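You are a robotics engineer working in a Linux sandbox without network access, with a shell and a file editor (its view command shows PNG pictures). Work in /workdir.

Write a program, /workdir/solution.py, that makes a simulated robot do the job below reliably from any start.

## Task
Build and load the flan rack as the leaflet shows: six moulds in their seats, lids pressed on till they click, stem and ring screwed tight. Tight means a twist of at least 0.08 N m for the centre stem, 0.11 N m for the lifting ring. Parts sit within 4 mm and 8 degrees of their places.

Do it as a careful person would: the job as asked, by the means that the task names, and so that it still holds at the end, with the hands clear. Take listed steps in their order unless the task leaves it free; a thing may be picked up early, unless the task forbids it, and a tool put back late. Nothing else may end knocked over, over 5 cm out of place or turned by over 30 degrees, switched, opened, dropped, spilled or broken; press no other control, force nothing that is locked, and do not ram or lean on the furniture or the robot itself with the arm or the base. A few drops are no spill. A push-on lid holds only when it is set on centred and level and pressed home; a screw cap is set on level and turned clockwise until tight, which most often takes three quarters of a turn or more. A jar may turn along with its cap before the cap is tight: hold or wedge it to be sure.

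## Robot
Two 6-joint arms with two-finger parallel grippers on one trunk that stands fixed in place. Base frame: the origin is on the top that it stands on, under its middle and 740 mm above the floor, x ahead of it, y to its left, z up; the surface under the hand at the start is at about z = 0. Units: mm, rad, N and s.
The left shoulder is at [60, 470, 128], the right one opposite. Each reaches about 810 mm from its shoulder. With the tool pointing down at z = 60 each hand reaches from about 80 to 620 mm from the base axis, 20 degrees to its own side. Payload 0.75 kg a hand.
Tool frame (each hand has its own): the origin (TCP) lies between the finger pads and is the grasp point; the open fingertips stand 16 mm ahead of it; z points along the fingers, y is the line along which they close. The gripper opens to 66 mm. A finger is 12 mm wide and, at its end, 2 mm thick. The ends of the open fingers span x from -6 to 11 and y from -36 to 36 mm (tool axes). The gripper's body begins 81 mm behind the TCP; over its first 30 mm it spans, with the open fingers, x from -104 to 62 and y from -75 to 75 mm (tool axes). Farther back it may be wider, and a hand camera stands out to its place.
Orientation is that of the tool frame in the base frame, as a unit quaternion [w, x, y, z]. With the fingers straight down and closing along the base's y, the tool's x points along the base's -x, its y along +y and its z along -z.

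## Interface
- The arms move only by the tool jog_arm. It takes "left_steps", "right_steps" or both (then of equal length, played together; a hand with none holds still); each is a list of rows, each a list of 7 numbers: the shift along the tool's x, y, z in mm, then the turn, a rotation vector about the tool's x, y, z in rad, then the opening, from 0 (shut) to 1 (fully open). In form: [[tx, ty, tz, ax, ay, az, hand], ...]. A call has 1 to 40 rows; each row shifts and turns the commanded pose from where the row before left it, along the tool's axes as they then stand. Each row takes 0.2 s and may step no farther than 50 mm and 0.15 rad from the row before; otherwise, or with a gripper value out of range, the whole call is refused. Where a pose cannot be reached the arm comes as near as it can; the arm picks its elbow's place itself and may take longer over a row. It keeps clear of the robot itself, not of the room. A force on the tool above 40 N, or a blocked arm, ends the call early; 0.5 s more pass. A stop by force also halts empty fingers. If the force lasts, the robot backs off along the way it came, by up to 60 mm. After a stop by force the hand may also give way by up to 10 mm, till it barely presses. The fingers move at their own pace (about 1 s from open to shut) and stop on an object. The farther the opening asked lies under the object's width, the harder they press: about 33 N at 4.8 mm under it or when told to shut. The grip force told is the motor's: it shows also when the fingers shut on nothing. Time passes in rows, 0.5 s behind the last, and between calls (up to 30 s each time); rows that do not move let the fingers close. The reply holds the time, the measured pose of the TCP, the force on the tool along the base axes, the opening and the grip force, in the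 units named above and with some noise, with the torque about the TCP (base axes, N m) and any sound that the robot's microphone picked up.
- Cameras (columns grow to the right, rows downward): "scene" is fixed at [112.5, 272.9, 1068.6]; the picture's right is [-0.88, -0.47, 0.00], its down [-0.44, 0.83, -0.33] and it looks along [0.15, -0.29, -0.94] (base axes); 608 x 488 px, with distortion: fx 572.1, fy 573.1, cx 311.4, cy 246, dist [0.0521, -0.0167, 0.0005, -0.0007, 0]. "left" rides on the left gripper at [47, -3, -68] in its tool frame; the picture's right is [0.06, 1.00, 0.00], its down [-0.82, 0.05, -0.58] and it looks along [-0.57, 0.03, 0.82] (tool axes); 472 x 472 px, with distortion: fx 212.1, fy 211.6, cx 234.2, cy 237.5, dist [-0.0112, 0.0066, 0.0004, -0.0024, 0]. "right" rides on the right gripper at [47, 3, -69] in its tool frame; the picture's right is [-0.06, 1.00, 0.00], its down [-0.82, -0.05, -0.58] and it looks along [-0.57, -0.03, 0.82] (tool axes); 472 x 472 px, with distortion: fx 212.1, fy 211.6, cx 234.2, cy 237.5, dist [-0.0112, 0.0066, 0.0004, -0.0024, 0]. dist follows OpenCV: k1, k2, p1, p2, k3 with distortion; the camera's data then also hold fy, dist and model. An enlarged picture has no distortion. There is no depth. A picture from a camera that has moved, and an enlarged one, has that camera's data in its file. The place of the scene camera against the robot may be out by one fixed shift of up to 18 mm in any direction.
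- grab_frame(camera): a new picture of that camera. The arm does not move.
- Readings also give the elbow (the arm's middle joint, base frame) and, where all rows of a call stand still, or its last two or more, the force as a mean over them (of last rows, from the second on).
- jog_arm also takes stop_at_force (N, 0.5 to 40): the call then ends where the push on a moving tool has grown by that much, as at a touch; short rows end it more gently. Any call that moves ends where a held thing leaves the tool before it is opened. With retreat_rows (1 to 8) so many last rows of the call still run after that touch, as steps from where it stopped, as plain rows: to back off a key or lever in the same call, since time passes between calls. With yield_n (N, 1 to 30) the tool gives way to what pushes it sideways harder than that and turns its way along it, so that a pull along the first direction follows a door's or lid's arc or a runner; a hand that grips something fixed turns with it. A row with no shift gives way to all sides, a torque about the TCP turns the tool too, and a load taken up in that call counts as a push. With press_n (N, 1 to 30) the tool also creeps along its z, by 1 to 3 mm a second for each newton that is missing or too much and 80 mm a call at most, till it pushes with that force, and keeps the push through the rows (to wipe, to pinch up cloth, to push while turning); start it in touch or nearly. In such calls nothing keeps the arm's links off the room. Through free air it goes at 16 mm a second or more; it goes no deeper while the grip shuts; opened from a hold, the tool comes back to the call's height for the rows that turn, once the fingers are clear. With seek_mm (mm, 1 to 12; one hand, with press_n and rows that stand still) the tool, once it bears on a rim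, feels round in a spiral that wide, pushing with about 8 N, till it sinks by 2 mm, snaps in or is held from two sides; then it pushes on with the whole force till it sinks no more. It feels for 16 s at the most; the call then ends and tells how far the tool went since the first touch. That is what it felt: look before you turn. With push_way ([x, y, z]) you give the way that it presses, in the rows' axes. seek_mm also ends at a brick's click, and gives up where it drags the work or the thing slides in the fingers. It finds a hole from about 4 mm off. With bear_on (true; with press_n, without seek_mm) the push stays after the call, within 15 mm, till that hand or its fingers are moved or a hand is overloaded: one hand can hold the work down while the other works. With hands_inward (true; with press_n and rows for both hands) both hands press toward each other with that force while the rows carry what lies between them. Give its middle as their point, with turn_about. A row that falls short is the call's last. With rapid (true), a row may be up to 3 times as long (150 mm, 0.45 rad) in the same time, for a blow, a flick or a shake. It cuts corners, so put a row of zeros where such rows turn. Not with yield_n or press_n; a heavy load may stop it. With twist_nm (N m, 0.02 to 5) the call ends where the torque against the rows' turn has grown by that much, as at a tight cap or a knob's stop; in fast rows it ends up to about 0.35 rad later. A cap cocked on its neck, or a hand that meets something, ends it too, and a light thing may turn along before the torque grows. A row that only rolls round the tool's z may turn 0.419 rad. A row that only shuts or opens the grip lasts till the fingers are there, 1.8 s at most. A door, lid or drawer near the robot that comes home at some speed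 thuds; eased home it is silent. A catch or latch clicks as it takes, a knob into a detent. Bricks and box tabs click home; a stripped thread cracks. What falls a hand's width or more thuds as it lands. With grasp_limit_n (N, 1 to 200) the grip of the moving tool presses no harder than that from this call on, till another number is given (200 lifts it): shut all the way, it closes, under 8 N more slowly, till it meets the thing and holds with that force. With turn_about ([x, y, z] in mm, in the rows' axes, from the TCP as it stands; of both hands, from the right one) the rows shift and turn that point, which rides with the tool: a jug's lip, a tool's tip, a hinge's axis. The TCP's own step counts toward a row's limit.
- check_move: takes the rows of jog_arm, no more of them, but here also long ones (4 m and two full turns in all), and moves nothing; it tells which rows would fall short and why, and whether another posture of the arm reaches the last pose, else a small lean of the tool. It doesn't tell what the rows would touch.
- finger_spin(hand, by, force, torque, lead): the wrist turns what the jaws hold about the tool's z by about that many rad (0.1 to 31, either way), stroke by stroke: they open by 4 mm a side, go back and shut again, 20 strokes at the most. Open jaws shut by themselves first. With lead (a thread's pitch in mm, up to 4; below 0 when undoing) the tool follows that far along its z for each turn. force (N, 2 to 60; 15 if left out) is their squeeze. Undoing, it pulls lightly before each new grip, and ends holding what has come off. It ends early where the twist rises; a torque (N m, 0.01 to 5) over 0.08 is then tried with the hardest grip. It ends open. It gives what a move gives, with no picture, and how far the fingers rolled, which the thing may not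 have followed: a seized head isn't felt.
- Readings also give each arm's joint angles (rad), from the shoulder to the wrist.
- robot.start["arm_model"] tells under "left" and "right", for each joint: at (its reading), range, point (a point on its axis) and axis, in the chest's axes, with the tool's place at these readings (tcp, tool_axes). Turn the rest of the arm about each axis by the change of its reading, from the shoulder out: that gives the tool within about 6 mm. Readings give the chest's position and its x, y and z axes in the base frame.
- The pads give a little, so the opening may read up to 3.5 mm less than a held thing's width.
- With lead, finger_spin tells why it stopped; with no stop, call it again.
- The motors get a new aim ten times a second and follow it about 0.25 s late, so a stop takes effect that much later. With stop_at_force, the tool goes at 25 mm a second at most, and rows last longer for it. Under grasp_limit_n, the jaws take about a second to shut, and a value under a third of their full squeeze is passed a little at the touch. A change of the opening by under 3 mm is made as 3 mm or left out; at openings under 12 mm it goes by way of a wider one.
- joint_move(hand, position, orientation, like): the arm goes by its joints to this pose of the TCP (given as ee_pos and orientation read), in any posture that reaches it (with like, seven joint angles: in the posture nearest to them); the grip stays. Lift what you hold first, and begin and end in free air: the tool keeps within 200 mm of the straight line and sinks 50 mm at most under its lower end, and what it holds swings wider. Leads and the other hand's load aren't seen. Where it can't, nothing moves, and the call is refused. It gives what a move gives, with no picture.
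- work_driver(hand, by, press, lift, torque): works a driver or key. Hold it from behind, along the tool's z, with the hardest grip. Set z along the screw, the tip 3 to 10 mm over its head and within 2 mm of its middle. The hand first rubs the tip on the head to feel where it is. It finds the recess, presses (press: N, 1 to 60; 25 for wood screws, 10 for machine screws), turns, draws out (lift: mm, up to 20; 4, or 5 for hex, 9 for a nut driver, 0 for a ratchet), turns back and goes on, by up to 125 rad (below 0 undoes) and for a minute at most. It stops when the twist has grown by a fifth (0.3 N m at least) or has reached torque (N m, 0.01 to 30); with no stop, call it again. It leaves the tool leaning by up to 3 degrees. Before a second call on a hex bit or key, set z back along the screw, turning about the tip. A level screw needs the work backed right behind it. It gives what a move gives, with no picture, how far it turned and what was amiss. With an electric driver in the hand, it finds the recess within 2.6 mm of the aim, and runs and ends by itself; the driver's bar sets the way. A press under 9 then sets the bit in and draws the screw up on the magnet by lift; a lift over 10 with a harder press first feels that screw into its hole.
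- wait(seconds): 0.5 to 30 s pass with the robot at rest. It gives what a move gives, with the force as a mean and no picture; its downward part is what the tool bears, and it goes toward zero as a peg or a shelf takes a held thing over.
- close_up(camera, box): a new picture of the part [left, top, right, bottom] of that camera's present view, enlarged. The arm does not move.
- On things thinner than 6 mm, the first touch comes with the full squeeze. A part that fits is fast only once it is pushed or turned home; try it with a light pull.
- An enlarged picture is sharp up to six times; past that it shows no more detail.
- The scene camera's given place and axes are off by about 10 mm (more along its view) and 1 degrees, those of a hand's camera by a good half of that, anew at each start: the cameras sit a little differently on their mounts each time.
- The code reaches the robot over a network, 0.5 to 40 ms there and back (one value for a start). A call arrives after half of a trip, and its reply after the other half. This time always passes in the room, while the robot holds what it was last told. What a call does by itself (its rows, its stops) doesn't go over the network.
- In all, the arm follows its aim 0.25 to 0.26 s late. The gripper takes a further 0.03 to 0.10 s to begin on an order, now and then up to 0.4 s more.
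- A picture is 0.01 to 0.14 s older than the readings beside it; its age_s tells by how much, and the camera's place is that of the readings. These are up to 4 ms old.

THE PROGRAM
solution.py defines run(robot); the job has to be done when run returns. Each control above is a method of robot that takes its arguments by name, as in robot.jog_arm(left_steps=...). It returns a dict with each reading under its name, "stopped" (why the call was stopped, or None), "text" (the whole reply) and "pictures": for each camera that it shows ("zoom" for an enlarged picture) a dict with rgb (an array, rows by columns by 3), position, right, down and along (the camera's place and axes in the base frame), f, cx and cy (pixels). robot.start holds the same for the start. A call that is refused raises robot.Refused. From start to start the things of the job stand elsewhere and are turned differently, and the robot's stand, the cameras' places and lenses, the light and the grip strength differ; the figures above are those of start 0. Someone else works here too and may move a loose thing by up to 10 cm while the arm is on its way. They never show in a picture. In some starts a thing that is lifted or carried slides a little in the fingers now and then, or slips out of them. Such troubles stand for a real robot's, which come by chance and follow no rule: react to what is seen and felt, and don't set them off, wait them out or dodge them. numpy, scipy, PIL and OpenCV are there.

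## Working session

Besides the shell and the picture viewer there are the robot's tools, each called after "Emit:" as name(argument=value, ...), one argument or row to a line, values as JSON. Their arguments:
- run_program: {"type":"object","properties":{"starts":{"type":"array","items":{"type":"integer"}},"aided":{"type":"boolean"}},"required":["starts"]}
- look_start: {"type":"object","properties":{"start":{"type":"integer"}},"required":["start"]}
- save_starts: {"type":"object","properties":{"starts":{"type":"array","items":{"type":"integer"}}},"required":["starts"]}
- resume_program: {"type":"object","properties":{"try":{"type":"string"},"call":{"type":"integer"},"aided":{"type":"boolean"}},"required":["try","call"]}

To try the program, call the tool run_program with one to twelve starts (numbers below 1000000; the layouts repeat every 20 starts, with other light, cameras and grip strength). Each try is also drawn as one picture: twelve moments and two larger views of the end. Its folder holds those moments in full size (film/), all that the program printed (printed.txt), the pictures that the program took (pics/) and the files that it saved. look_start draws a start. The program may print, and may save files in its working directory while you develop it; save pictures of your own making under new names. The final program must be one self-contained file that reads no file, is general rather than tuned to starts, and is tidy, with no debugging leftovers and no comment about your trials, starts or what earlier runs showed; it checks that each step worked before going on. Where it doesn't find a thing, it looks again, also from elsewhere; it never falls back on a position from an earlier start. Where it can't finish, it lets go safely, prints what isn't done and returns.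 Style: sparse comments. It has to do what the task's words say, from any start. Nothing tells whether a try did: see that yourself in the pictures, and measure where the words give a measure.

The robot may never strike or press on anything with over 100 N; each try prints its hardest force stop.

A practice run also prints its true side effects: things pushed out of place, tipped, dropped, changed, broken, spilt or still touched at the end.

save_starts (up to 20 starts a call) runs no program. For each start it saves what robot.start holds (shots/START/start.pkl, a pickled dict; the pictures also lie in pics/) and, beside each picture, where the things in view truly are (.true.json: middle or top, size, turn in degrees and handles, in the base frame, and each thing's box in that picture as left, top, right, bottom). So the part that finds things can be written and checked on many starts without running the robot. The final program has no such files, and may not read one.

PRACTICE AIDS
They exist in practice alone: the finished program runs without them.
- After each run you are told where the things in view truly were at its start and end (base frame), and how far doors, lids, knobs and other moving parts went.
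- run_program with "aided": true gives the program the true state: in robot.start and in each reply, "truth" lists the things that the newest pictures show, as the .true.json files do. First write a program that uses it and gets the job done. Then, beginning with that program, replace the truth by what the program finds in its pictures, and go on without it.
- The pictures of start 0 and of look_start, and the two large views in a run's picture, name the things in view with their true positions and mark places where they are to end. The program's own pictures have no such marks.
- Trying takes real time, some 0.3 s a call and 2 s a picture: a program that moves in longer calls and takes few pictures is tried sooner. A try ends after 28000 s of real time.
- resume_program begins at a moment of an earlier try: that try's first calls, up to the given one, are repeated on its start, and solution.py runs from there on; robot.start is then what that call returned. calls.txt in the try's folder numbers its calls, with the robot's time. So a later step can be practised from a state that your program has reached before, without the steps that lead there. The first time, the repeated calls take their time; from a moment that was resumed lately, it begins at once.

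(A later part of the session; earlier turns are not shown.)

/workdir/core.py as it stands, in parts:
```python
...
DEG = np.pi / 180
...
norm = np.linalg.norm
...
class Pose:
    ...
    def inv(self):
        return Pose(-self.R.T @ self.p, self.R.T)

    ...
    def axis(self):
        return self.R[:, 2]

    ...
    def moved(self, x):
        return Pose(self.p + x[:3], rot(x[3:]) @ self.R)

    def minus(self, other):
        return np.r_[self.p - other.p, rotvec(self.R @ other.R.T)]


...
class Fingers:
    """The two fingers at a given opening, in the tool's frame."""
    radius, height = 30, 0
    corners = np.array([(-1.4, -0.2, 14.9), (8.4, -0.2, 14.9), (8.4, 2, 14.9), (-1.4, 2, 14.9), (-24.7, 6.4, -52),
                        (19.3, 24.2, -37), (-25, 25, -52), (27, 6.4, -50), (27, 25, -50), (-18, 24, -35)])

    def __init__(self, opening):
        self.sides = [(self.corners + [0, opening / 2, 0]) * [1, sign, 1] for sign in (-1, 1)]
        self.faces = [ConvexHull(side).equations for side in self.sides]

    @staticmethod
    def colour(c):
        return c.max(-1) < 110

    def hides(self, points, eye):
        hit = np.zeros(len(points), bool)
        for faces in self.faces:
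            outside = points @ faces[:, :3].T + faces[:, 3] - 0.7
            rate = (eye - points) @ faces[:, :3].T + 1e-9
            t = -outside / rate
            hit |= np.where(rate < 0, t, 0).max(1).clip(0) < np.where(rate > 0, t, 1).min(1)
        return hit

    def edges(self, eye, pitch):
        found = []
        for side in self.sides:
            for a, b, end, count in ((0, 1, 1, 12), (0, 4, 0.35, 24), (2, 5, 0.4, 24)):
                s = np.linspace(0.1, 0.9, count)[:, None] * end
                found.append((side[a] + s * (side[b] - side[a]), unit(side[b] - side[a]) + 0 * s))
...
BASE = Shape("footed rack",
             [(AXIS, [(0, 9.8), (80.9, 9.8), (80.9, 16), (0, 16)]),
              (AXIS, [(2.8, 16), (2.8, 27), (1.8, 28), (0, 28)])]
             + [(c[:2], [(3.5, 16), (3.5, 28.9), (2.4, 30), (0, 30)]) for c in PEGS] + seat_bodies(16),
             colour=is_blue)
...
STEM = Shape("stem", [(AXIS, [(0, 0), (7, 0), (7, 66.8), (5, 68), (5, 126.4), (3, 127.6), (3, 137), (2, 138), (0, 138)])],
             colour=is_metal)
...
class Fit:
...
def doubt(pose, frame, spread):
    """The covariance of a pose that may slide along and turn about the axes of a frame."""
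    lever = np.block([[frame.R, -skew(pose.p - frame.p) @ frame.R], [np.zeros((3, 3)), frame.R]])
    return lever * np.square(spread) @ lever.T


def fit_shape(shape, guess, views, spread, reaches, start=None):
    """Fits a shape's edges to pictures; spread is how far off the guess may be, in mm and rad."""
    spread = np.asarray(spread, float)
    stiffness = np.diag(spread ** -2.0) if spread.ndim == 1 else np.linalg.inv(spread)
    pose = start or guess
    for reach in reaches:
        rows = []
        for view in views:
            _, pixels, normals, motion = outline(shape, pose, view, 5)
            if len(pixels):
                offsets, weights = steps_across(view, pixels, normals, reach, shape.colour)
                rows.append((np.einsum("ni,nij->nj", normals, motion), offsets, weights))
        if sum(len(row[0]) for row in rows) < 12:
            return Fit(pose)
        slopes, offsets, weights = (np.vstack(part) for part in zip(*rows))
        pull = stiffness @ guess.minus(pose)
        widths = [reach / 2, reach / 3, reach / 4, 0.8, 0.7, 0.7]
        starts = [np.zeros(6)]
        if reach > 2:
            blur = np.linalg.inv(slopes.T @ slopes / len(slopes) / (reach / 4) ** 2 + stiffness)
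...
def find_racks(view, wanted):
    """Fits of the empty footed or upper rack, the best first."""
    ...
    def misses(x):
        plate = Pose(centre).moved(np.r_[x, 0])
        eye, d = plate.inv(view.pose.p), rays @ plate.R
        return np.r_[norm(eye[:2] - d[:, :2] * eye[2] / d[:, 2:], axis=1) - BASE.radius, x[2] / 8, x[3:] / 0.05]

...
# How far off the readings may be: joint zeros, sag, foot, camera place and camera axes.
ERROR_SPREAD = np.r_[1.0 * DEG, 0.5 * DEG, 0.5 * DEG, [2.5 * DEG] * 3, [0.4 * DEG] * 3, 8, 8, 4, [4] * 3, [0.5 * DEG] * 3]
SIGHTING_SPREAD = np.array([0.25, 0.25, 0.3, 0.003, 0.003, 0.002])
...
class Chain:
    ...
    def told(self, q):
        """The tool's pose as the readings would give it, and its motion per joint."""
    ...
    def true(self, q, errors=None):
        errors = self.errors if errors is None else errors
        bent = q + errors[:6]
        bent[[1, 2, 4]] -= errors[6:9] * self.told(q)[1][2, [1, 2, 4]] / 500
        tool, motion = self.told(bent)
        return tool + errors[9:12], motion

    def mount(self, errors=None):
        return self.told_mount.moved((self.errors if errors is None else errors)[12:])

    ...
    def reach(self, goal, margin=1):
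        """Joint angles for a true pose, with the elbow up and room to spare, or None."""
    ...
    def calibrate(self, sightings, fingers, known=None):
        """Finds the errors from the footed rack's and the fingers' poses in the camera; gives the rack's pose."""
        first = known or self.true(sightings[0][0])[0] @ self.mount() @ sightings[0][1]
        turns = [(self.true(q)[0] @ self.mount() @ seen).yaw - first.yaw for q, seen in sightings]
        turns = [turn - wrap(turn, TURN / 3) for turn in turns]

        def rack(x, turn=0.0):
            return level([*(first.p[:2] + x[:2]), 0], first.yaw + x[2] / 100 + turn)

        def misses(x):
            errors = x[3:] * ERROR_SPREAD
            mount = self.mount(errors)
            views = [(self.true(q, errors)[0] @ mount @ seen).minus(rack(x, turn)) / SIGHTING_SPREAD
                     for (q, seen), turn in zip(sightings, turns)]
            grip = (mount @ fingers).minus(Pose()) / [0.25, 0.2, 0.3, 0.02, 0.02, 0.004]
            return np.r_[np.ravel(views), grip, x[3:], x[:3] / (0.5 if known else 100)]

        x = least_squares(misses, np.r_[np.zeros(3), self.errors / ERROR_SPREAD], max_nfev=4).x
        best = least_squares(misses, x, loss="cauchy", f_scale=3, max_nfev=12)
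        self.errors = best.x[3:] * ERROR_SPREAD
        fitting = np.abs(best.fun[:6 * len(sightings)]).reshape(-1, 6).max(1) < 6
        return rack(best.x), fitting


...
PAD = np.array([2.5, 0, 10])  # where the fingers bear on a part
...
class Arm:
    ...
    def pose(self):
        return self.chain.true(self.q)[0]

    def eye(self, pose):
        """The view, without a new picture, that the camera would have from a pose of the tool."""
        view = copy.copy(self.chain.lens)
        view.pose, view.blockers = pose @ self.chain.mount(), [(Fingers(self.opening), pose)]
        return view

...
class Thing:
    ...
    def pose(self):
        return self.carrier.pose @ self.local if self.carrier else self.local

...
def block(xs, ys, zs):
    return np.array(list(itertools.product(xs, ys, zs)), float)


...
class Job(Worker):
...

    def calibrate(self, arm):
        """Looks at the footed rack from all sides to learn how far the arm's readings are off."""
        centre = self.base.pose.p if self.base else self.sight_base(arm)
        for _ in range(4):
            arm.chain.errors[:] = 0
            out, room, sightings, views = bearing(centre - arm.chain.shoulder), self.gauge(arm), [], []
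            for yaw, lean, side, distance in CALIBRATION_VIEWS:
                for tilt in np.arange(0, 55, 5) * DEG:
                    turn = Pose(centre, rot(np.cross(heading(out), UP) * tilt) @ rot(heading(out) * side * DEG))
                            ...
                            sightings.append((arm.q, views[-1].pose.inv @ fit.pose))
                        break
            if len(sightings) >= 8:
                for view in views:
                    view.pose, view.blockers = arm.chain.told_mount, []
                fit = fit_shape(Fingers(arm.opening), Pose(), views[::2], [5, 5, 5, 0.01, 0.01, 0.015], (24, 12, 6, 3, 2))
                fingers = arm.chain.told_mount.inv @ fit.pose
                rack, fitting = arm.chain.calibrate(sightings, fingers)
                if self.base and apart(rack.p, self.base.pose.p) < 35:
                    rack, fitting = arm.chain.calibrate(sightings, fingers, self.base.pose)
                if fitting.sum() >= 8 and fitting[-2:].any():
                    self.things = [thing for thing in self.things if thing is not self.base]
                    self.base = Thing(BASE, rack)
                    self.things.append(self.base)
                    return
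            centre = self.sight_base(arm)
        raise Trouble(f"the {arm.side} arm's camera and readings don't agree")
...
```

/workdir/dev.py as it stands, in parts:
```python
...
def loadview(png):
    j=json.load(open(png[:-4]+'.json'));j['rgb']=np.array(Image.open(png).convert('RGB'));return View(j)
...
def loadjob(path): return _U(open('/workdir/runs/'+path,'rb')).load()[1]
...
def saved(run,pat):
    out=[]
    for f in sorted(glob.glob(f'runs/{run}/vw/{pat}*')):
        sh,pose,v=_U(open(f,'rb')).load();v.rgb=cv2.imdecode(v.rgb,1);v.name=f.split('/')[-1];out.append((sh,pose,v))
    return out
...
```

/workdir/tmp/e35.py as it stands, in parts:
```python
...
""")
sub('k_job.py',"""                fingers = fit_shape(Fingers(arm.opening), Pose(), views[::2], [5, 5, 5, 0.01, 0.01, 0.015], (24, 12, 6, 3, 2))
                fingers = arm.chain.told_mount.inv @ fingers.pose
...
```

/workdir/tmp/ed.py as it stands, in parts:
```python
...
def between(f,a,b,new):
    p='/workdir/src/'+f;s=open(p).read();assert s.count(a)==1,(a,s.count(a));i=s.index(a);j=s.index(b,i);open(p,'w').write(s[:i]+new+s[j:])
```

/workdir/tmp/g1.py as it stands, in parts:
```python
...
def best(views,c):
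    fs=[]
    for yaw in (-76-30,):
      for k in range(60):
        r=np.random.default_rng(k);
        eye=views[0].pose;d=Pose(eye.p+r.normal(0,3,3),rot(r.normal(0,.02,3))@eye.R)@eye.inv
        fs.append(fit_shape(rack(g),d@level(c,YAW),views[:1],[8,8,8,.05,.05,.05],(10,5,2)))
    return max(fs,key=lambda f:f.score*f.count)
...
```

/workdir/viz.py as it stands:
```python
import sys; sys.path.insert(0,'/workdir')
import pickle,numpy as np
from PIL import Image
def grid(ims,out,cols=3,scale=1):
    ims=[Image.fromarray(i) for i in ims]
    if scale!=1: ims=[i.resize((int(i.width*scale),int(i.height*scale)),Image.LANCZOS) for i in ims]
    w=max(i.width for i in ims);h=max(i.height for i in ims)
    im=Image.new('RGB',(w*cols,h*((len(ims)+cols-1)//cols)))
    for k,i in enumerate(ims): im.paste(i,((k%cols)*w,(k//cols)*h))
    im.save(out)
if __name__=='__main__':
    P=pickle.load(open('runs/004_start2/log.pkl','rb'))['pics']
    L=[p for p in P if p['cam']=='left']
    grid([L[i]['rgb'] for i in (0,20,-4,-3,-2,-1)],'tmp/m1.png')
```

```bash
cd /workdir; cat > tmp/e36.py <<'E'
from tmp.ed import *
C='f_chain.py'
between(C,"        x = least_squares(misses, np.r_[np.zeros(3)","        return rack(best.x), fitting",
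'''        x = np.zeros(3 + len(ERROR_SPREAD))
        for tolerance in (100, 20, 8, 4, 3, 3, 3):
            miss = misses(x)
            slopes = np.array([misses(x + step) - miss for step in np.eye(len(x)) / 1000]).T * 1000
            trust = 1 / np.hypot(1, miss / tolerance)
            trust[-len(x):] = 1
            x -= np.linalg.lstsq(slopes * trust[:, None], miss * trust, rcond=None)[0]
        self.errors = x[3:] * ERROR_SPREAD
        fitting = np.abs(misses(x)[:6 * len(sightings)]).reshape(-1, 6).max(1) < 6
''')
sub(C,"return rack(best.x), fitting","return rack(x), fitting")
sub(C,"8, 8, 4, [4] * 3,","30, 30, 4, [5] * 3,")
sub(C,"(0.5 if known else 100)","(0.5 if known else 1000)")
K='k_job.py'
sub(K,"""                for view in views:
                    view.pose, view.blockers = arm.chain.told_mount, []
                fit = fit_shape(Fingers(arm.opening), Pose(), views[::2], [5, 5, 5, 0.01, 0.01, 0.015], (24, 12, 6, 3, 2))
                fingers = arm.chain.told_mount.inv @ fit.pose
""","""                fingers = self.find_fingers(arm, views[::2])
""")
sub(K,"""    def calibrate(self, arm):""",'''    @staticmethod
    def find_fingers(arm, views):
        """The fingers' pose in the camera's frame."""
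        for view in views:
            view.pose, view.blockers = arm.chain.told_mount, []
        fits = [fit_shape(Fingers(arm.opening), Pose(), views, [6, 6, 6, 0.01, 0.01, 0.015], (24, 12, 6, 3, 2), Pose(start))
                for start in block((0, -10, 10), (0, -8, 8), (0, -8, 8))]
        log("fingers", round(fits[0].score, 2), fits[0].pose.p, round(max(f.score for f in fits), 2), max(fits, key=lambda fit: fit.merit).pose.p)
        return arm.chain.told_mount.inv @ max(fits, key=lambda fit: fit.merit).pose

    def calibrate(self, arm):''')
sub(K,"self.base.pose.p) < 35:","self.base.pose.p) < 50:")
E
python3 -m tmp.e36; ./build.sh; cat > tmp/calall.py <<'E'
from dev import *
import core,sys,time
np.set_printoptions(precision=1,floatmode='fixed')
def sight(run,side):
    j=loadjob(run+'/ck_prepare.pkl');arm=getattr(j,side);ch=arm.chain;old=ch.errors.copy();ch.errors=np.zeros(18);S=[];V=[];arm.opening=66
    fs=[f for f in sorted(glob.glob(f'runs/{run}/pics/*_{side}.png'))[1:] if int(f.split('/')[-1].split('_')[0])<(31 if side=='left' else 104)][-10:]
    for f in fs:
        v=loadview(f);q=ch.reach(v.told@ch.told_mount.inv,margin=-.2)
        if q is None: continue
        v.pose=ch.true(q)[0]@ch.mount();v.blockers=[(Fingers(66),ch.true(q)[0])];V.append(v)
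        for fit in find_racks(v,BASE)[:1]: S.append((q,v.pose.inv@fit.pose))
    t=time.time();F=j.find_fingers(arm,V[::2]);t1=time.time()
    r,ft=ch.calibrate(S,F);k=np.r_[[57.3]*9,[1]*6,[57.3]*3]
    print('  ',run[-3:],side[0],f'{t1-t:.0f}s {time.time()-t1:.0f}s',r.p[:2],ft.sum(),len(ft),'d',' '.join(f'{x:.1f}' for x in ((ch.errors-old)*k)[[1,2,3,4,5,6,7,8,11,12,13,14]]))
for run in sys.argv[1:]:
    for side in('left','right'): sight(run,side)
E
python3 -m tmp.calall 033_start252 033_start249 033_start247 033_start242 032_start232 033_start250
```

```text
fingers 0.91 [ 2.1  2.1 -7.1] 0.91 [ 2.1  2.1 -7.1]
   252 l 1s 0s [219.2  85.7] 10 10 d 0.0 -0.0 0.0 -0.0 -0.0 -0.0 0.0 0.0 0.1 -0.1 -0.0 0.1
fingers 0.28 [ -2.8  -2.5 -13.1] 0.89 [13.6  5.9 -5.2]
   252 r 1s 0s [237.3  88.1] 9 10 d 0.3 -0.6 -0.0 -0.4 -0.8 0.1 0.3 0.3 4.5 -1.2 -0.2 3.0
fingers 0.9 [-2.3  2.0 -0.3] 0.9 [-2.3  2.0 -0.3]
   249 l 1s 0s [311.5  45.4] 10 10 d 0.0 -0.0 -0.0 -0.0 -0.0 -0.0 0.0 -0.0 0.1 -0.1 0.0 0.1
fingers 0.9 [ 2.0 -1.2  0.2] 0.9 [ 2.0 -1.2  0.2]
   249 r 1s 0s [287.8  39.6] 10 10 d 0.0 -0.1 -0.0 0.0 0.1 0.0 -0.0 0.0 0.4 -0.0 -0.0 0.1
fingers 0.89 [ 5.3 -2.6 -4.7] 0.89 [ 5.3 -2.6 -4.7]
   247 l 1s 0s [303.4  69.6] 10 10 d 0.0 0.0 -0.0 0.0 -0.0 -0.0 -0.0 -0.0 -0.0 -0.0 -0.0 -0.0
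fingers 0.9 [-2.1 -0.4 10.2] 0.9 [-2.1 -0.4 10.2]
   247 r 2s 1s [276.6  72.4] 10 10 d 0.0 -0.1 -0.0 0.1 0.1 0.0 -0.0 -0.0 0.1 0.0 -0.0 -0.0
fingers 0.89 [1.8 2.9 3.3] 0.89 [1.8 2.9 3.3]
   242 l 1s 0s [271.1  36.1] 10 10 d 0.0 -0.0 0.0 0.0 0.0 0.0 -0.0 -0.0 -0.0 -0.0 -0.0 -0.0
fingers 0.9 [-3.4  1.2  8.7] 0.9 [-3.4  1.2  8.7]
   242 r 1s 0s [264.9  36.6] 10 10 d -0.0 0.0 0.0 -0.0 0.1 -0.0 -0.0 -0.0 -0.1 0.0 -0.0 0.0
fingers 0.9 [-7.4 -1.2  4.5] 0.9 [-7.4 -1.2  4.5]
   232 l 1s 0s [219.2  86.0] 10 10 d -0.0 0.0 -0.0 0.0 0.0 0.0 -0.0 -0.0 -0.1 0.1 0.0 -0.1
fingers 0.88 [ 0.3 -4.8  2.1] 0.88 [ 0.3 -4.8  2.1]
   232 r 2s 0s [237.2  87.5] 10 10 d 0.0 0.0 0.0 0.0 -0.1 0.0 -0.1 -0.0 0.0 0.0 -0.0 -0.1
fingers 0.89 [-1.1  3.5  3.4] 0.89 [-1.1  3.5  3.4]
   250 l 2s 0s [214.0 107.7] 10 10 d 0.0 -0.0 0.0 0.0 0.0 -0.0 0.0 -0.0 0.0 -0.0 -0.0 -0.0
fingers 0.83 [-2.8  4.4 -8.2] 0.83 [-2.8  4.4 -8.2]
   250 r 2s 0s [201.1 114.7] 9 9 d 0.0 0.0 -0.0 -0.0 -0.0 -0.0 0.0 -0.0 -0.1 0.0 -0.0 -0.0
```

```bash
cd /workdir; cat runs/03[023]_*/log.txt | grep " held .*SLID" | sed -E 's/\[ +/[/g; s/ +/ /g' | awk '{print}' | python3 -c "
import sys,re,numpy as np
for l in sys.stdin:
    m=re.search(r'held (\D+?) (?:WEAK )?SLID ([\d.]+)/(\d+) pad \[(.*?)\] axis \[(.*?)\] moved \[(.*?)\] \[(.*?)\]',l)
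    pad=np.array(m.group(4).split(),float);r=np.array(m.group(7).split(),float);t=np.array(m.group(6).split(),float)
    if m.group(1)!='stem' or float(m.group(2))>.3: print(m.group(1)[:5],m.group(2),'pad %.0f,%.0f'%(pad[0],pad[2]),'turn %.0f,%.0f'%(r[1],r[2]))
" | sort | awk '{a[$1]=a[$1] " | " $2" "$4" "$6} END{for(k in a) print k ":" a[k]}'
```

```text
pilla: | 0.57 3,8 1,-7 | 0.59 -0,9 1,9
lid: | 0.41 2,10 1,-7 | 0.41 4,10 2,-4 | 0.42 1,9 5,25 | 0.46 2,17 -2,-7 | 0.46 3,9 9,-5 | 0.46 4,15 8,5 | 0.47 2,10 1,-9 | 0.47 2,9 2,8 | 0.47 3,11 6,21 | 0.47 4,9 2,6 | 0.49 2,10 1,-5 | 0.49 2,9 3,11 | 0.50 4,9 3,14 | 0.50 5,16 1,-2 | 0.51 2,17 -1,-1 | 0.51 4,14 -0,0 | 0.52 1,10 0,4 | 0.52 1,10 2,11 | 0.52 2,10 2,10 | 0.52 2,9 -2,-3 | 0.52 3,12 -1,-5 | 0.52 3,12 1,7 | 0.53 3,11 1,5 | 0.53 4,13 -0,0 | 0.53 4,13 -0,0 | 0.54 2,9 -1,4 | 0.55 3,16 -1,1 | 0.55 3,8 1,5 | 0.57 2,7 -4,-6 | 0.59 2,7 -6,1 | 0.59 3,9 4,14 | 0.60 1,7 -6,-12
ring: | 0.37 2,9 2,-1 | 0.40 2,10 -0,-2 | 0.43 1,8 1,-1 | 0.46 2,8 1,3 | 0.46 3,9 2,-1 | 0.56 2,9 -0,-1 | 0.59 4,9 2,-1 | 0.60 0,9 1,-0 | 0.61 4,10 0,3 | 0.62 1,9 1,1 | 0.66 3,9 1,1
mould: | 0.14 17,14 -1,-5 | 0.19 5,15 22,7 | 0.58 3,12 -6,-2 | 0.59 2,12 -3,-0 | 0.62 3,12 -4,18 | 0.62 4,12 -4,-0 | 0.63 3,11 -3,-5 | 0.67 2,11 -2,-12
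upper: | 0.42 7,11 -0,-1 | 0.45 2,11 4,-5 | 0.47 1,8 0,5 | 0.48 3,9 -0,-4 | 0.50 1,9 0,-6 | 0.54 0,8 -0,8 | 0.54 4,9 0,8 | 0.58 3,8 -0,-6 | 0.61 -1,10 0,8 | 0.61 0,9 0,8 | 0.62 3,9 3,7 | 0.63 3,8 5,0 | 0.63 4,8 2,2 | 0.64 2,10 0,4 | 0.65 1,8 1,-5 | 0.67 2,10 0,-4
sleev: | 0.57 5,12 0,0
stem: | 0.33 2,23 24,8 | 0.36 -4,7 -25,4 | 0.38 1,17 -0,-4 | 0.41 3,3 -20,-11 | 0.42 -5,14 -26,-2 | 0.45 2,11 -0,0 | 0.46 -3,14 -24,0 | 0.51 0,12 0,3 | 0.51 2,11 0,9 | 0.52 2,9 -0,6 | 0.58 -0,9 -0,0
```

```bash
cd /workdir; cat > tmp/heldstem.py <<'E'
from dev import *
import core,sys
np.set_printoptions(precision=1,floatmode='fixed')
for d in sorted(glob.glob('runs/03[23]_*')):
    run=d[5:];S=saved(run,'*held_stem*')[:3];out=[]
    for sh,pose,v in S:
        tool=v.blockers[0][1];pads=tool@Pose(PAD)
        firm=doubt(pose,pads,[1,.3,1,.01,.025,.02])
        r=[]
        for col in (core.is_metal,None):
            STEM.colour=col;f=fit_shape(sh,pose,[v],firm,(6,3,2));r.append(f)
        STEM.colour=core.is_metal
        mv=lambda f:(tool.inv@f.pose).minus(tool.inv@pose)
        out.append('%.2f/%.2f[%.1f,%.1f|%.1f,%.1f]'%(r[0].score,r[1].score,*mv(r[0])[[0,2]],*mv(r[1])[[0,2]]))
    print(run[-3:],*out)
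E
python3 -m tmp.heldstem
```

```text
220 0.50/0.68[-0.2,-0.2|-0.2,-0.3] 0.54/0.69[-0.1,-0.1|-0.2,0.1] 0.51/0.68[0.2,-0.1|-0.0,-0.0]
221 0.64/0.74[-0.9,-0.2|-0.9,-0.3] 0.41/0.67[-0.1,-0.3|-0.1,-0.3] 0.34/0.64[0.1,-0.1|0.1,-0.1]
224 0.57/0.71[-1.2,-0.1|-1.2,-0.1] 0.69/0.75[-0.1,0.0|-0.1,-0.1] 0.57/0.70[0.0,-0.1|0.0,-0.1]
225 0.30/0.35[-0.7,-0.1|-0.8,0.1] 0.50/0.61[-0.0,0.2|-0.0,0.1] 0.45/0.59[-0.2,0.1|-0.1,0.1]
226 0.66/0.74[-0.6,-0.2|-0.6,-0.2] 0.58/0.77[-0.1,-0.1|-0.1,-0.2] 0.46/0.72[0.0,-0.3|0.1,-0.3]
230 0.25/0.34[-0.8,-0.1|-0.9,0.1] 0.61/0.70[-0.1,0.1|-0.1,0.1] 0.54/0.67[-0.0,-0.0|-0.1,-0.0]
231 0.45/0.55[-0.8,1.2|-0.8,1.2] 0.37/0.63[-0.4,-0.1|-0.4,-0.0] 0.36/0.58[-0.1,-0.0|0.8,-0.1]
232 0.55/0.71[-0.9,0.1|-0.9,0.1] 0.54/0.68[-0.0,-0.0|-0.0,-0.0] 0.45/0.67[-0.1,-0.0|-0.1,-0.0]
233 0.69/0.81[-0.4,-0.3|-0.4,-0.3] 0.40/0.75[-0.1,-0.0|-0.1,-0.1] 0.40/0.77[0.0,0.0|0.1,-0.0]
236 0.60/0.73[-1.0,-0.4|-1.0,-0.4] 0.43/0.69[-0.6,0.4|-0.6,0.4] 0.43/0.59[-0.2,-0.0|-0.3,-0.0]
238 0.63/0.79[-0.9,0.7|-0.9,0.6] 0.63/0.80[-0.0,-0.3|-0.0,-0.3] 0.56/0.78[0.1,-0.1|0.1,-0.1]
239 0.55/0.63[-0.7,-0.3|-0.7,-0.3] 0.42/0.64[0.5,0.0|-0.3,0.0] 0.37/0.61[-0.0,0.8|-0.1,0.8]
241 0.55/0.70[0.3,0.2|0.2,0.5] 0.36/0.62[0.0,0.6|0.2,-0.3] 0.29/0.63[-0.2,-0.0|-0.1,0.1]
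242 0.51/0.68[-0.7,-0.3|-0.6,-0.3] 0.43/0.60[0.2,-0.0|0.2,-0.0] 0.41/0.60[0.2,0.0|0.2,0.0]
243 0.52/0.60[-0.9,0.5|-0.8,-0.1] 0.47/0.63[0.1,-0.1|0.0,-0.1] 0.44/0.63[-0.0,0.0|0.0,0.0]
247 0.53/0.69[-0.6,0.5|-0.5,0.5] 0.41/0.66[0.0,0.0|0.0,0.0] 0.40/0.65[-0.2,-0.1|-0.1,0.0]
248 0.64/0.68[-1.0,-0.1|-1.0,-0.1] 0.57/0.73[0.2,-0.3|0.2,-0.3] 0.50/0.70[0.1,-0.2|0.1,-0.2]
249
250 0.63/0.72[-1.1,-0.2|-1.1,-0.1] 0.59/0.74[-0.2,0.1|-0.2,0.1] 0.47/0.70[0.0,-0.0|0.0,-0.0]
252 0.60/0.76[-0.4,-0.2|-0.4,-0.2] 0.44/0.62[-1.4,-0.2|-0.0,0.2] 0.39/0.65[0.7,0.0|0.8,0.4]
254 0.56/0.71[0.2,0.0|0.2,0.0] 0.43/0.63[-0.3,-0.2|0.1,-0.1] 0.41/0.62[-0.3,0.2|-0.3,0.2]
255 0.59/0.65[1.0,-0.4|1.0,-0.4] 0.61/0.70[-0.4,-0.0|-0.4,-0.0] 0.59/0.69[-0.0,0.0|0.0,0.0]
257 0.25/0.38[-0.3,-0.2|-0.5,0.6] 0.49/0.62[-0.0,0.1|-0.0,0.1] 0.39/0.59[-0.1,0.0|-0.1,0.0]
259 0.60/0.68[-0.3,0.3|-0.3,0.3] 0.41/0.71[-0.1,0.2|-0.1,0.2] 0.35/0.71[-0.1,-0.0|-0.1,-0.0]
```

```bash
cd /workdir; cat > tmp/heldrod.py <<'E'
from dev import *
import core,sys,collections
np.set_printoptions(precision=1,floatmode='fixed')
def method(kind,sh,guess,view):
    tool=view.blockers[0][1];pads=tool@Pose(PAD)
    firm=doubt(guess,pads,[1,.3,1,.01,.025,.02]);slid=doubt(guess,pads,[4,.5,5,.02,.15,.05])+doubt(guess,guess,[0,0,0,0,0,.2])
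    plain=copy.copy(sh);plain.colour=None
    a,b=(sh,sh) if kind=='old' else (plain,plain) if kind=='plain' else (plain,sh)
    fits=[fit_shape(a,guess,[view],firm,(6,3,2)),fit_shape(b,guess,[view],slid,(24,12,6,3,2))]
    if kind=='mix': fits[1]=fit_shape(a,fits[1].pose,[view],firm,(4,2))
    if kind!='old':
        fits=[f for f in fits if f.pose.axis@guess.axis>np.cos(12*DEG)]
    if max(f.score for f in fits)<(.36 if kind=='old' else .45):
        starts=np.random.default_rng(0).multivariate_normal(np.zeros(6),2*slid,24)
        more=[fit_shape(b,guess,[view],4*slid,(24,12,6,3,2),guess.moved(x)) for x in starts]
        if kind=='mix': more=[fit_shape(a,f.pose,[view],firm,(4,2)) for f in more]
        fits+=[f for f in more if kind=='old' or f.pose.axis@guess.axis>np.cos(12*DEG) or f.score>.68]
    return max(fits,key=lambda f:f.score*f.count*(1.12 if f is fits[0] else 1))
R=collections.defaultdict(list);rng=np.random.default_rng(1)
for d in sorted(glob.glob('runs/03[23]_*'))[int(sys.argv[1])::2]:
    run=d[5:]
    for sh,pose,v in saved(run,'*held_stem*')[1:3]+saved(run,'*held_pillar*')[1:9:4]:
        tool=v.blockers[0][1];pads=tool@Pose(PAD);plain=copy.copy(sh);plain.colour=None
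        ref=fit_shape(plain,pose,[v],doubt(pose,pads,[1,.3,1,.01,.025,.02]),(6,3,2))
        if ref.score<.5: continue
        for size in (0,1):
            x=rng.normal(0,1,6)*[2,0,4,0,.05,0]*size;guess=pads@Pose().moved(x)@pads.inv@ref.pose
            for kind in ('old','plain','mix'):
                f=method(kind,sh,guess,v);R[sh.name,size,kind].append(norm((tool.inv(f.pose.p)-tool.inv(ref.pose.p))*[1,1,.5]))
for k,e in sorted(R.items()): e=np.array(e);print(k,len(e),'med %.1f'%np.median(e),'>1.5:',(e>1.5).sum(),'>4:',(e>4).sum())
E
(python3 -m tmp.heldrod 0 > tmp/o0.txt &  python3 -m tmp.heldrod 1 > tmp/o1.txt; wait); paste tmp/o0.txt tmp/o1.txt
```

```text
('pillar', 0, 'mix') 22 med 0.0 >1.5: 0 >4: 0	('pillar', 0, 'mix') 20 med 0.0 >1.5: 0 >4: 0
('pillar', 0, 'old') 22 med 0.0 >1.5: 0 >4: 0	('pillar', 0, 'old') 20 med 0.1 >1.5: 0 >4: 0
('pillar', 0, 'plain') 22 med 0.0 >1.5: 0 >4: 0	('pillar', 0, 'plain') 20 med 0.0 >1.5: 0 >4: 0
('pillar', 1, 'mix') 22 med 0.1 >1.5: 1 >4: 0	('pillar', 1, 'mix') 20 med 0.1 >1.5: 2 >4: 0
('pillar', 1, 'old') 22 med 0.1 >1.5: 4 >4: 1	('pillar', 1, 'old') 20 med 0.1 >1.5: 2 >4: 0
('pillar', 1, 'plain') 22 med 0.1 >1.5: 1 >4: 0	('pillar', 1, 'plain') 20 med 0.1 >1.5: 2 >4: 0
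('stem', 0, 'mix') 24 med 0.0 >1.5: 0 >4: 0	('stem', 0, 'mix') 22 med 0.0 >1.5: 0 >4: 0
('stem', 0, 'old') 24 med 0.0 >1.5: 1 >4: 1	('stem', 0, 'old') 22 med 0.0 >1.5: 1 >4: 1
('stem', 0, 'plain') 24 med 0.0 >1.5: 0 >4: 0	('stem', 0, 'plain') 22 med 0.0 >1.5: 0 >4: 0
('stem', 1, 'mix') 24 med 0.4 >1.5: 6 >4: 1	('stem', 1, 'mix') 22 med 0.8 >1.5: 6 >4: 0
('stem', 1, 'old') 24 med 0.6 >1.5: 6 >4: 2	('stem', 1, 'old') 22 med 0.4 >1.5: 5 >4: 1
('stem', 1, 'plain') 24 med 0.6 >1.5: 6 >4: 1	('stem', 1, 'plain') 22 med 0.9 >1.5: 6 >4: 0
```

```bash
cd /workdir; wc -l src/*.py; cat src/i_eyes.py
```

```text
  110 src/a_base.py
  130 src/b_shape.py
   55 src/c_parts.py
  153 src/d_see.py
  168 src/e_find.py
  119 src/f_chain.py
  186 src/g_arm.py
  156 src/h_cell.py
  261 src/i_eyes.py
  365 src/j_hands.py
  221 src/k_job.py
 1924 total


# ---------------------------------------------------------------- keeping track of things

# For each part: the height at which the pads take it, its width there, and the opening to come with.
GRIPS = {BASE: (23.5, 5.6, 24), UPPER: (12.5, 22, 34), MOULD: (34, 52, 66), LID: (16, 14, 36),
         PILLAR: (57, 14, 36), STEM: (60, 14, 34), SLEEVE: (24, 19, 38), RING: (4, 22, 56)}
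# Places of the tool (x, y, lean) from which each arm's side of the table is searched.
SURVEY = {"left": ((120, 220, 0), (240, 170, 0), (380, 210, 8), (380, 420, 8), (230, 400, 0)),
          "right": ((110, -190, 0), (250, -170, 0), (350, -130, 22), (370, -360, 22), (240, -390, 0))}
STOCK = {"left": {MOULD: 6, PILLAR: 3}, "right": {UPPER: 1, LID: 6, STEM: 1, SLEEVE: 1, RING: 1}}


def crowding(gap):
    return 0.1 * (18 - min(gap, 18)) ** 2 + 6 * max(-gap, 0)


def tipping(thing, angle):
    """How far a thing may be tilted from what is believed: a slender one that stands, hardly at all."""
    return 0.025 if thing.shape in (PILLAR, STEM, BASE) and thing.pose.tilt < 0.1 else angle


class Watcher(Table):
    def __init__(self):
        super().__init__()
        self.base = self.stem = self.upper = None
        self.scenery = {}

    @property
    def tier(self):
        return self.upper or self.base

    @property
    def covered(self):
        """Whether the upper rack lies loose on the footed one and hides it."""
        return any(apart(rack.pose.p, self.base.pose.p) < 40 for rack in self.loose(UPPER))

    @property
    def parts(self):
        """The shapes and poses of all but the rack's tiers, on which something may have fallen."""
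        return [(thing.shape, thing.pose) for thing in self.things if thing not in (self.base, self.upper)]

    def refit(self, thing, view, spread, least=0.25):
        """Updates a standing thing from a picture; gives the fit's merit, or 0 if it isn't there."""
        shape, guess, view = thing.shape, thing.pose, self.shade(view, thing)
        cover = doubt(guess, Pose(shape.middle(guess)), spread)
        reach = np.clip(2 * max(spread[:3]) * view.f[0] / norm(shape.middle(guess) - view.pose.p), 8, 36)
        reaches = np.geomspace(reach, 2, 4 + (reach > 16))
        fit = fit_shape(shape, guess, [view], cover, reaches)
        if fit.score < 0.36:
            starts = np.random.default_rng(0).multivariate_normal(np.zeros(6), cover, 8)
            fit = max([fit] + [fit_shape(shape, guess, [view], cover, reaches, guess.moved(x)) for x in starts],
                      key=lambda fit: fit.merit)
        log_fit(thing, fit, view)
        # Lying on the table, a thin bright rod mirrors it and shows faint edges.
        if fit.score < least * (0.72 if shape in (PILLAR, STEM) and guess.lies else 1) or fit.count < 25:
            return 0
        thing.pose = fit.pose
        return fit.merit

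    def refit_held(self, arm):
        """Updates how the held part sits in the fingers; False if it isn't seen there."""
        thing = arm.held
        shape, guess, view = thing.shape, thing.pose, self.shade(arm.look(thing.cloud), thing)
        pads = arm.pose @ Pose(PAD)
        firm = doubt(guess, pads, [1, 0.3, 1, 0.01, 0.025, 0.02])
        slid = doubt(guess, pads, [4, 0.5, 5, 0.02, 0.15, 0.05]) + doubt(guess, guess, [0, 0, 0, 0, 0, 0.2])
        fits = [fit_shape(shape, guess, [view], firm, (6, 3, 2)), fit_shape(shape, guess, [view], slid, (24, 12, 6, 3, 2))]
        if max(fit.score for fit in fits) < 0.36:
            starts = np.random.default_rng(0).multivariate_normal(np.zeros(6), 2 * slid, 24)
            fits += [fit_shape(shape, guess, [view], 4 * slid, (24, 12, 6, 3, 2), guess.moved(x)) for x in starts]
        fit = max(fits, key=lambda fit: fit.score * fit.count * (1.12 if fit is fits[0] else 1))
        log_held(arm, fit, view)
        if fit.score > 0.22:
            thing.pose = fit.pose
        return fit.score > 0.22

    @staticmethod
    def holds(arm, thing):
        return abs(arm.opening - GRIPS[thing.shape][1] + 1.5) < 4

    def check_held(self, arm):
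        if not self.holds(arm, arm.held) or not self.refit_held(arm):
            raise Trouble(f"the {arm.held.shape.name} slipped")

    def move_rack(self, pose):
        """Puts the whole rack, level, where its top tier has that pose."""
        top = self.upper.local if self.upper else Pose()
        self.base.pose = level(pose.p - top.p, pose.yaw - top.yaw)

    def sees_rack(self, view, slack=2.5):
        """Updates the whole rack from a picture of its top tier."""
        self.base.pose = self.base.pose + (0.5 - self.base.pose.p[2]) * UP
        tier, local = self.tier, self.tier.local
        if not self.refit(tier, view, [slack, slack, 0.7, 0.002, 0.002, slack / 100]):
            return False
        pose, tier.local = tier.pose, local
        self.move_rack(pose)
        return True

    def centre_mould(self, mould, view):
        """Measures where, within the play of its seat, a mould stands."""
        if self.refit(mould, view, [1.2, 1.2, 0.2, 0.002, 0.002, 0.01], 0.3):
            mould.local = level([*mould.local.p[:2], DECK[mould.carrier.shape] + MOULD_FOOT], mould.local.yaw)

    def centre_stem(self, view):
        """Shifts the rack to where the stem's tip shows, which tells more about that tip than the rack's rim does."""
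        if self.refit(self.stem, view, [1.2, 1.2, 0.7, 0.002, 0.002, 0.01], 0.45):
            self.base.pose = self.base.pose + (self.stem.pose.p - self.base.pose.p) * [1, 1, 0]
        self.stem.local = Pose(DECK[BASE] * UP)

    def check_rack(self, view):
        if not self.sees_rack(view):
            raise Trouble("the rack is not where it was")

    def find_rack(self, arm):
        """Looks at the rack from above, and for it if it has been moved."""
        tier, was, deck = self.tier, self.tier.pose, DECK[self.tier.shape]

        def likeness(pose):
            self.move_rack(pose)
            return quick_score(tier.shape, pose, self.shade(view, tier))

        for turn in (0, 1, -1):
            view = self.inspect(arm, tier, turn)
            if self.sees_rack(view):
                return view
            view = arm.look()
            poses = [level([*plate.p[:2], was.p[2]], was.yaw + yaw) for plate in find_plates(view, was.p[2] + deck)
                     if apart(plate.p, was.p) < 125 for yaw in np.arange(-56, 60, 8) * DEG]
            if poses:
                self.move_rack(max(poses, key=likeness))
                if self.sees_rack(view, 5):
                    return self.inspect(arm, tier, turn)
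            self.move_rack(was)
        raise Trouble("the rack is not to be seen")

    def inspect(self, arm, thing, turn=0.0):
        """A picture of a thing from above, out of the way of everything."""
        target, room = thing.shape.middle(thing.pose), self.gauge(arm)
        out = bearing(target - arm.chain.shoulder) + turn
        height = max(180, target[2] + 130)

        def spot(yaw, lean):
            poses = (arm.viewpoint(target, out + yaw * DEG, lean * DEG, distance, (0 if arm.held else 10) * DEG)
                     for distance in range(170, 500, 15))
            return next((pose for pose in poses if pose.p[2] > height), Pose())

        def cost(way):
            pose = spot(*way)
            if not 70 < pose.p[0] < 380:
                return np.inf
            return effort(arm, pose) + crowding(room(pose) - 8) + 0.04 * abs(way[0]) + 0.2 * abs(way[1] - 8)

        self.travel(arm, spot(*min(itertools.product((0, -30, 30, -70, 70, -110, 110), (8, -8, 16, 24, 34, 44)), key=cost)))
        return arm.look(thing.cloud)

    def forget(self, thing):
        """Marks a part as one to be looked for; the footed rack is looked for near where it was last."""
        if thing is self.base:
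            thing.carrier, thing.local = None, level(thing.pose.p * [1, 1, 0], thing.pose.yaw)
        else:
            self.things.remove(thing)

    def missing(self, arm, shape):
        return STOCK[arm.side][shape] - sum(thing.shape is shape for thing in self.things)

    def scan(self, arm, shift=(0, 0, 0), yaw=0):
        """Pictures of this arm's side of the table."""
        views = []
        arm.grip = FULL_OPENING
        for x, y, lean in SURVEY[arm.side]:
            self.travel(arm, within_reach(arm, Pose([x, y, 215], pointing(yaw * DEG, lean * DEG)) + shift))
            views += [arm.zoom(box) for box in ((0, 0, 256, 256), (215, 0, 471, 256))]
        return views

    def stands(self, thing, views, if_hidden=True):
        """Whether pictures bear out where a thing is thought to be."""
        tip = tipping(thing, 0.05)
        views = [self.shade(view, thing) for view in views]
        fit = fit_shape(thing.shape, thing.pose, views, [2, 2, 2, tip, tip, 0.05], (6, 3, 2))
        log("stands", thing.shape.name, thing.pose.p, round(fit.score, 2), fit.count)
        return if_hidden if fit.count < 40 else fit.score > 0.27

    def survey(self, arm, views=()):
        """Finds those loose parts of this arm's side that are missing or no longer where they were."""
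        stock, views = STOCK[arm.side], list(views)
        for shift, yaw in (((0, 0, 0), 0), ((-25, 70, 0), 30), ((-25, -70, 0), -30)):
            views += self.scan(arm, shift, yaw)
            self.things = [thing for thing in self.things
                           if thing.carrier or thing.shape not in stock or self.stands(thing, views)]
            for shape in stock:
                if self.missing(arm, shape):
                    self.seek(arm, shape, views, thorough=yaw < 0 or arm.side in self.scenery)
            if not any(self.missing(arm, shape) for shape in stock):
                self.scenery.setdefault(arm.side, (views, [(thing.shape, thing.pose) for thing in self.things]))
                return
        raise Trouble("not to be found: " + ", ".join(shape.name for shape in stock if self.missing(arm, shape)))

    def seek(self, arm, shape, views, thorough):
        """Adds the parts of one kind that pictures show; if thorough, also fallen ones and, last of all, faint ones."""
        centre = np.array([300, np.sign(arm.chain.shoulder[1]) * 250, 0])
        fits = detect(shape, views, centre, (280, 300), self.missing(arm, shape) + 5, self.parts, thorough)
        if arm.side in self.scenery:
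            deck = self.tier.pose((DECK[self.tier.shape] - 3) * UP)
            fits += detect(shape, [self.shade(view, self.tier) for view in views], deck, 80, 3, self.parts, thorough)
        faint = []
        for fit in sorted(fits, key=lambda fit: -fit.merit):
            thing = Thing(shape, fit.pose)
            if fit.merit > 0.12 and self.wanted(arm, thing) and not self.is_scenery(arm, thing, fit.score):
                log("find", thing.shape.name, thing.pose.p, round(thing.pose.tilt / DEG), round(fit.merit, 2), fit.count)
                with contextlib.suppress(Unreachable):
                    merit = self.confirm(arm, thing)
                    if merit > 0.34 and self.wanted(arm, thing):
                        self.things.append(thing)
                    elif merit and thorough:
                        faint.append((merit, thing))
        for _, thing in sorted(faint, key=lambda find: -find[0]):
            if self.wanted(arm, thing):
                self.things.append(thing)

    def wanted(self, arm, thing):
        """Whether such a part is missing and could be in that place."""
        x, y, _ = thing.shape.middle(thing.pose)
        rows = [other.home.p[0] for other in self.things if other.shape is MOULD]
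        # The leaflet's pictures and edges, a little behind the last row of moulds, look much like parts.
        if len(rows) > 4 and x > max(rows) + 95 and y > -260:
            return False
        floor = DECK[BASE] if apart(thing.pose.p, self.base.pose.p) < BASE.radius else 0
        return (self.missing(arm, thing.shape) and (thing.shape is UPPER or thing.cloud[:, 2].min() > floor - 9)
                and not any(overlap(thing.shape, thing.pose, *part) for part in self.parts))

    def is_scenery(self, arm, thing, score):
        """Whether the first pictures showed the same edges, in a place where no part stood."""
        views, parts = self.scenery.get(arm.side, ([], []))
        return (not any(overlap(thing.shape, thing.pose, *part) for part in parts)
                and fit_shape(thing.shape, thing.pose, views, [1.5, 1.5, 1.5, 0.02, 0.02, 0.02], (3, 2)).score > 0.7 * score)

    def confirm(self, arm, thing):
        """The merit of a find in a close look, and in doubt in a second from another side."""
        tip, view = tipping(thing, 0.18), self.inspect(arm, thing)
        if thing.shape is MOULD and thing.pose.lies:
            thing.pose = best_turn(MOULD, thing.pose, self.shade(view, thing))
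        merit = self.refit(thing, view, [5, 5, 3, tip, tip, 0.15], 0.3)
        if not 0 < merit < 0.46:
            return merit
        second = self.refit(thing, self.inspect(arm, thing, np.sign(thing.pose.p[1])), [2, 2, 2, tip, tip, 0.1], 0.33)
        return second and (merit + second) / 2

    def audit(self, arm):
        """Sees whether all that stands on the top tier is still in its place, and forgets what isn't."""
        tops = [(self.carried(thing) or [thing])[0] for thing in self.carried(self.tier) if thing.shape in (MOULD, PILLAR)]
        for turn in (0, 1.3, -1.3):
            view = self.inspect(arm, self.tier, turn) if turn else self.find_rack(arm)
            self.check_rack(view)
            tops = [thing for thing in tops if not self.stands(thing, [view], False)]
            if not tops:
                return True
        for thing in tops:
            self.forget(thing)
        return False
```

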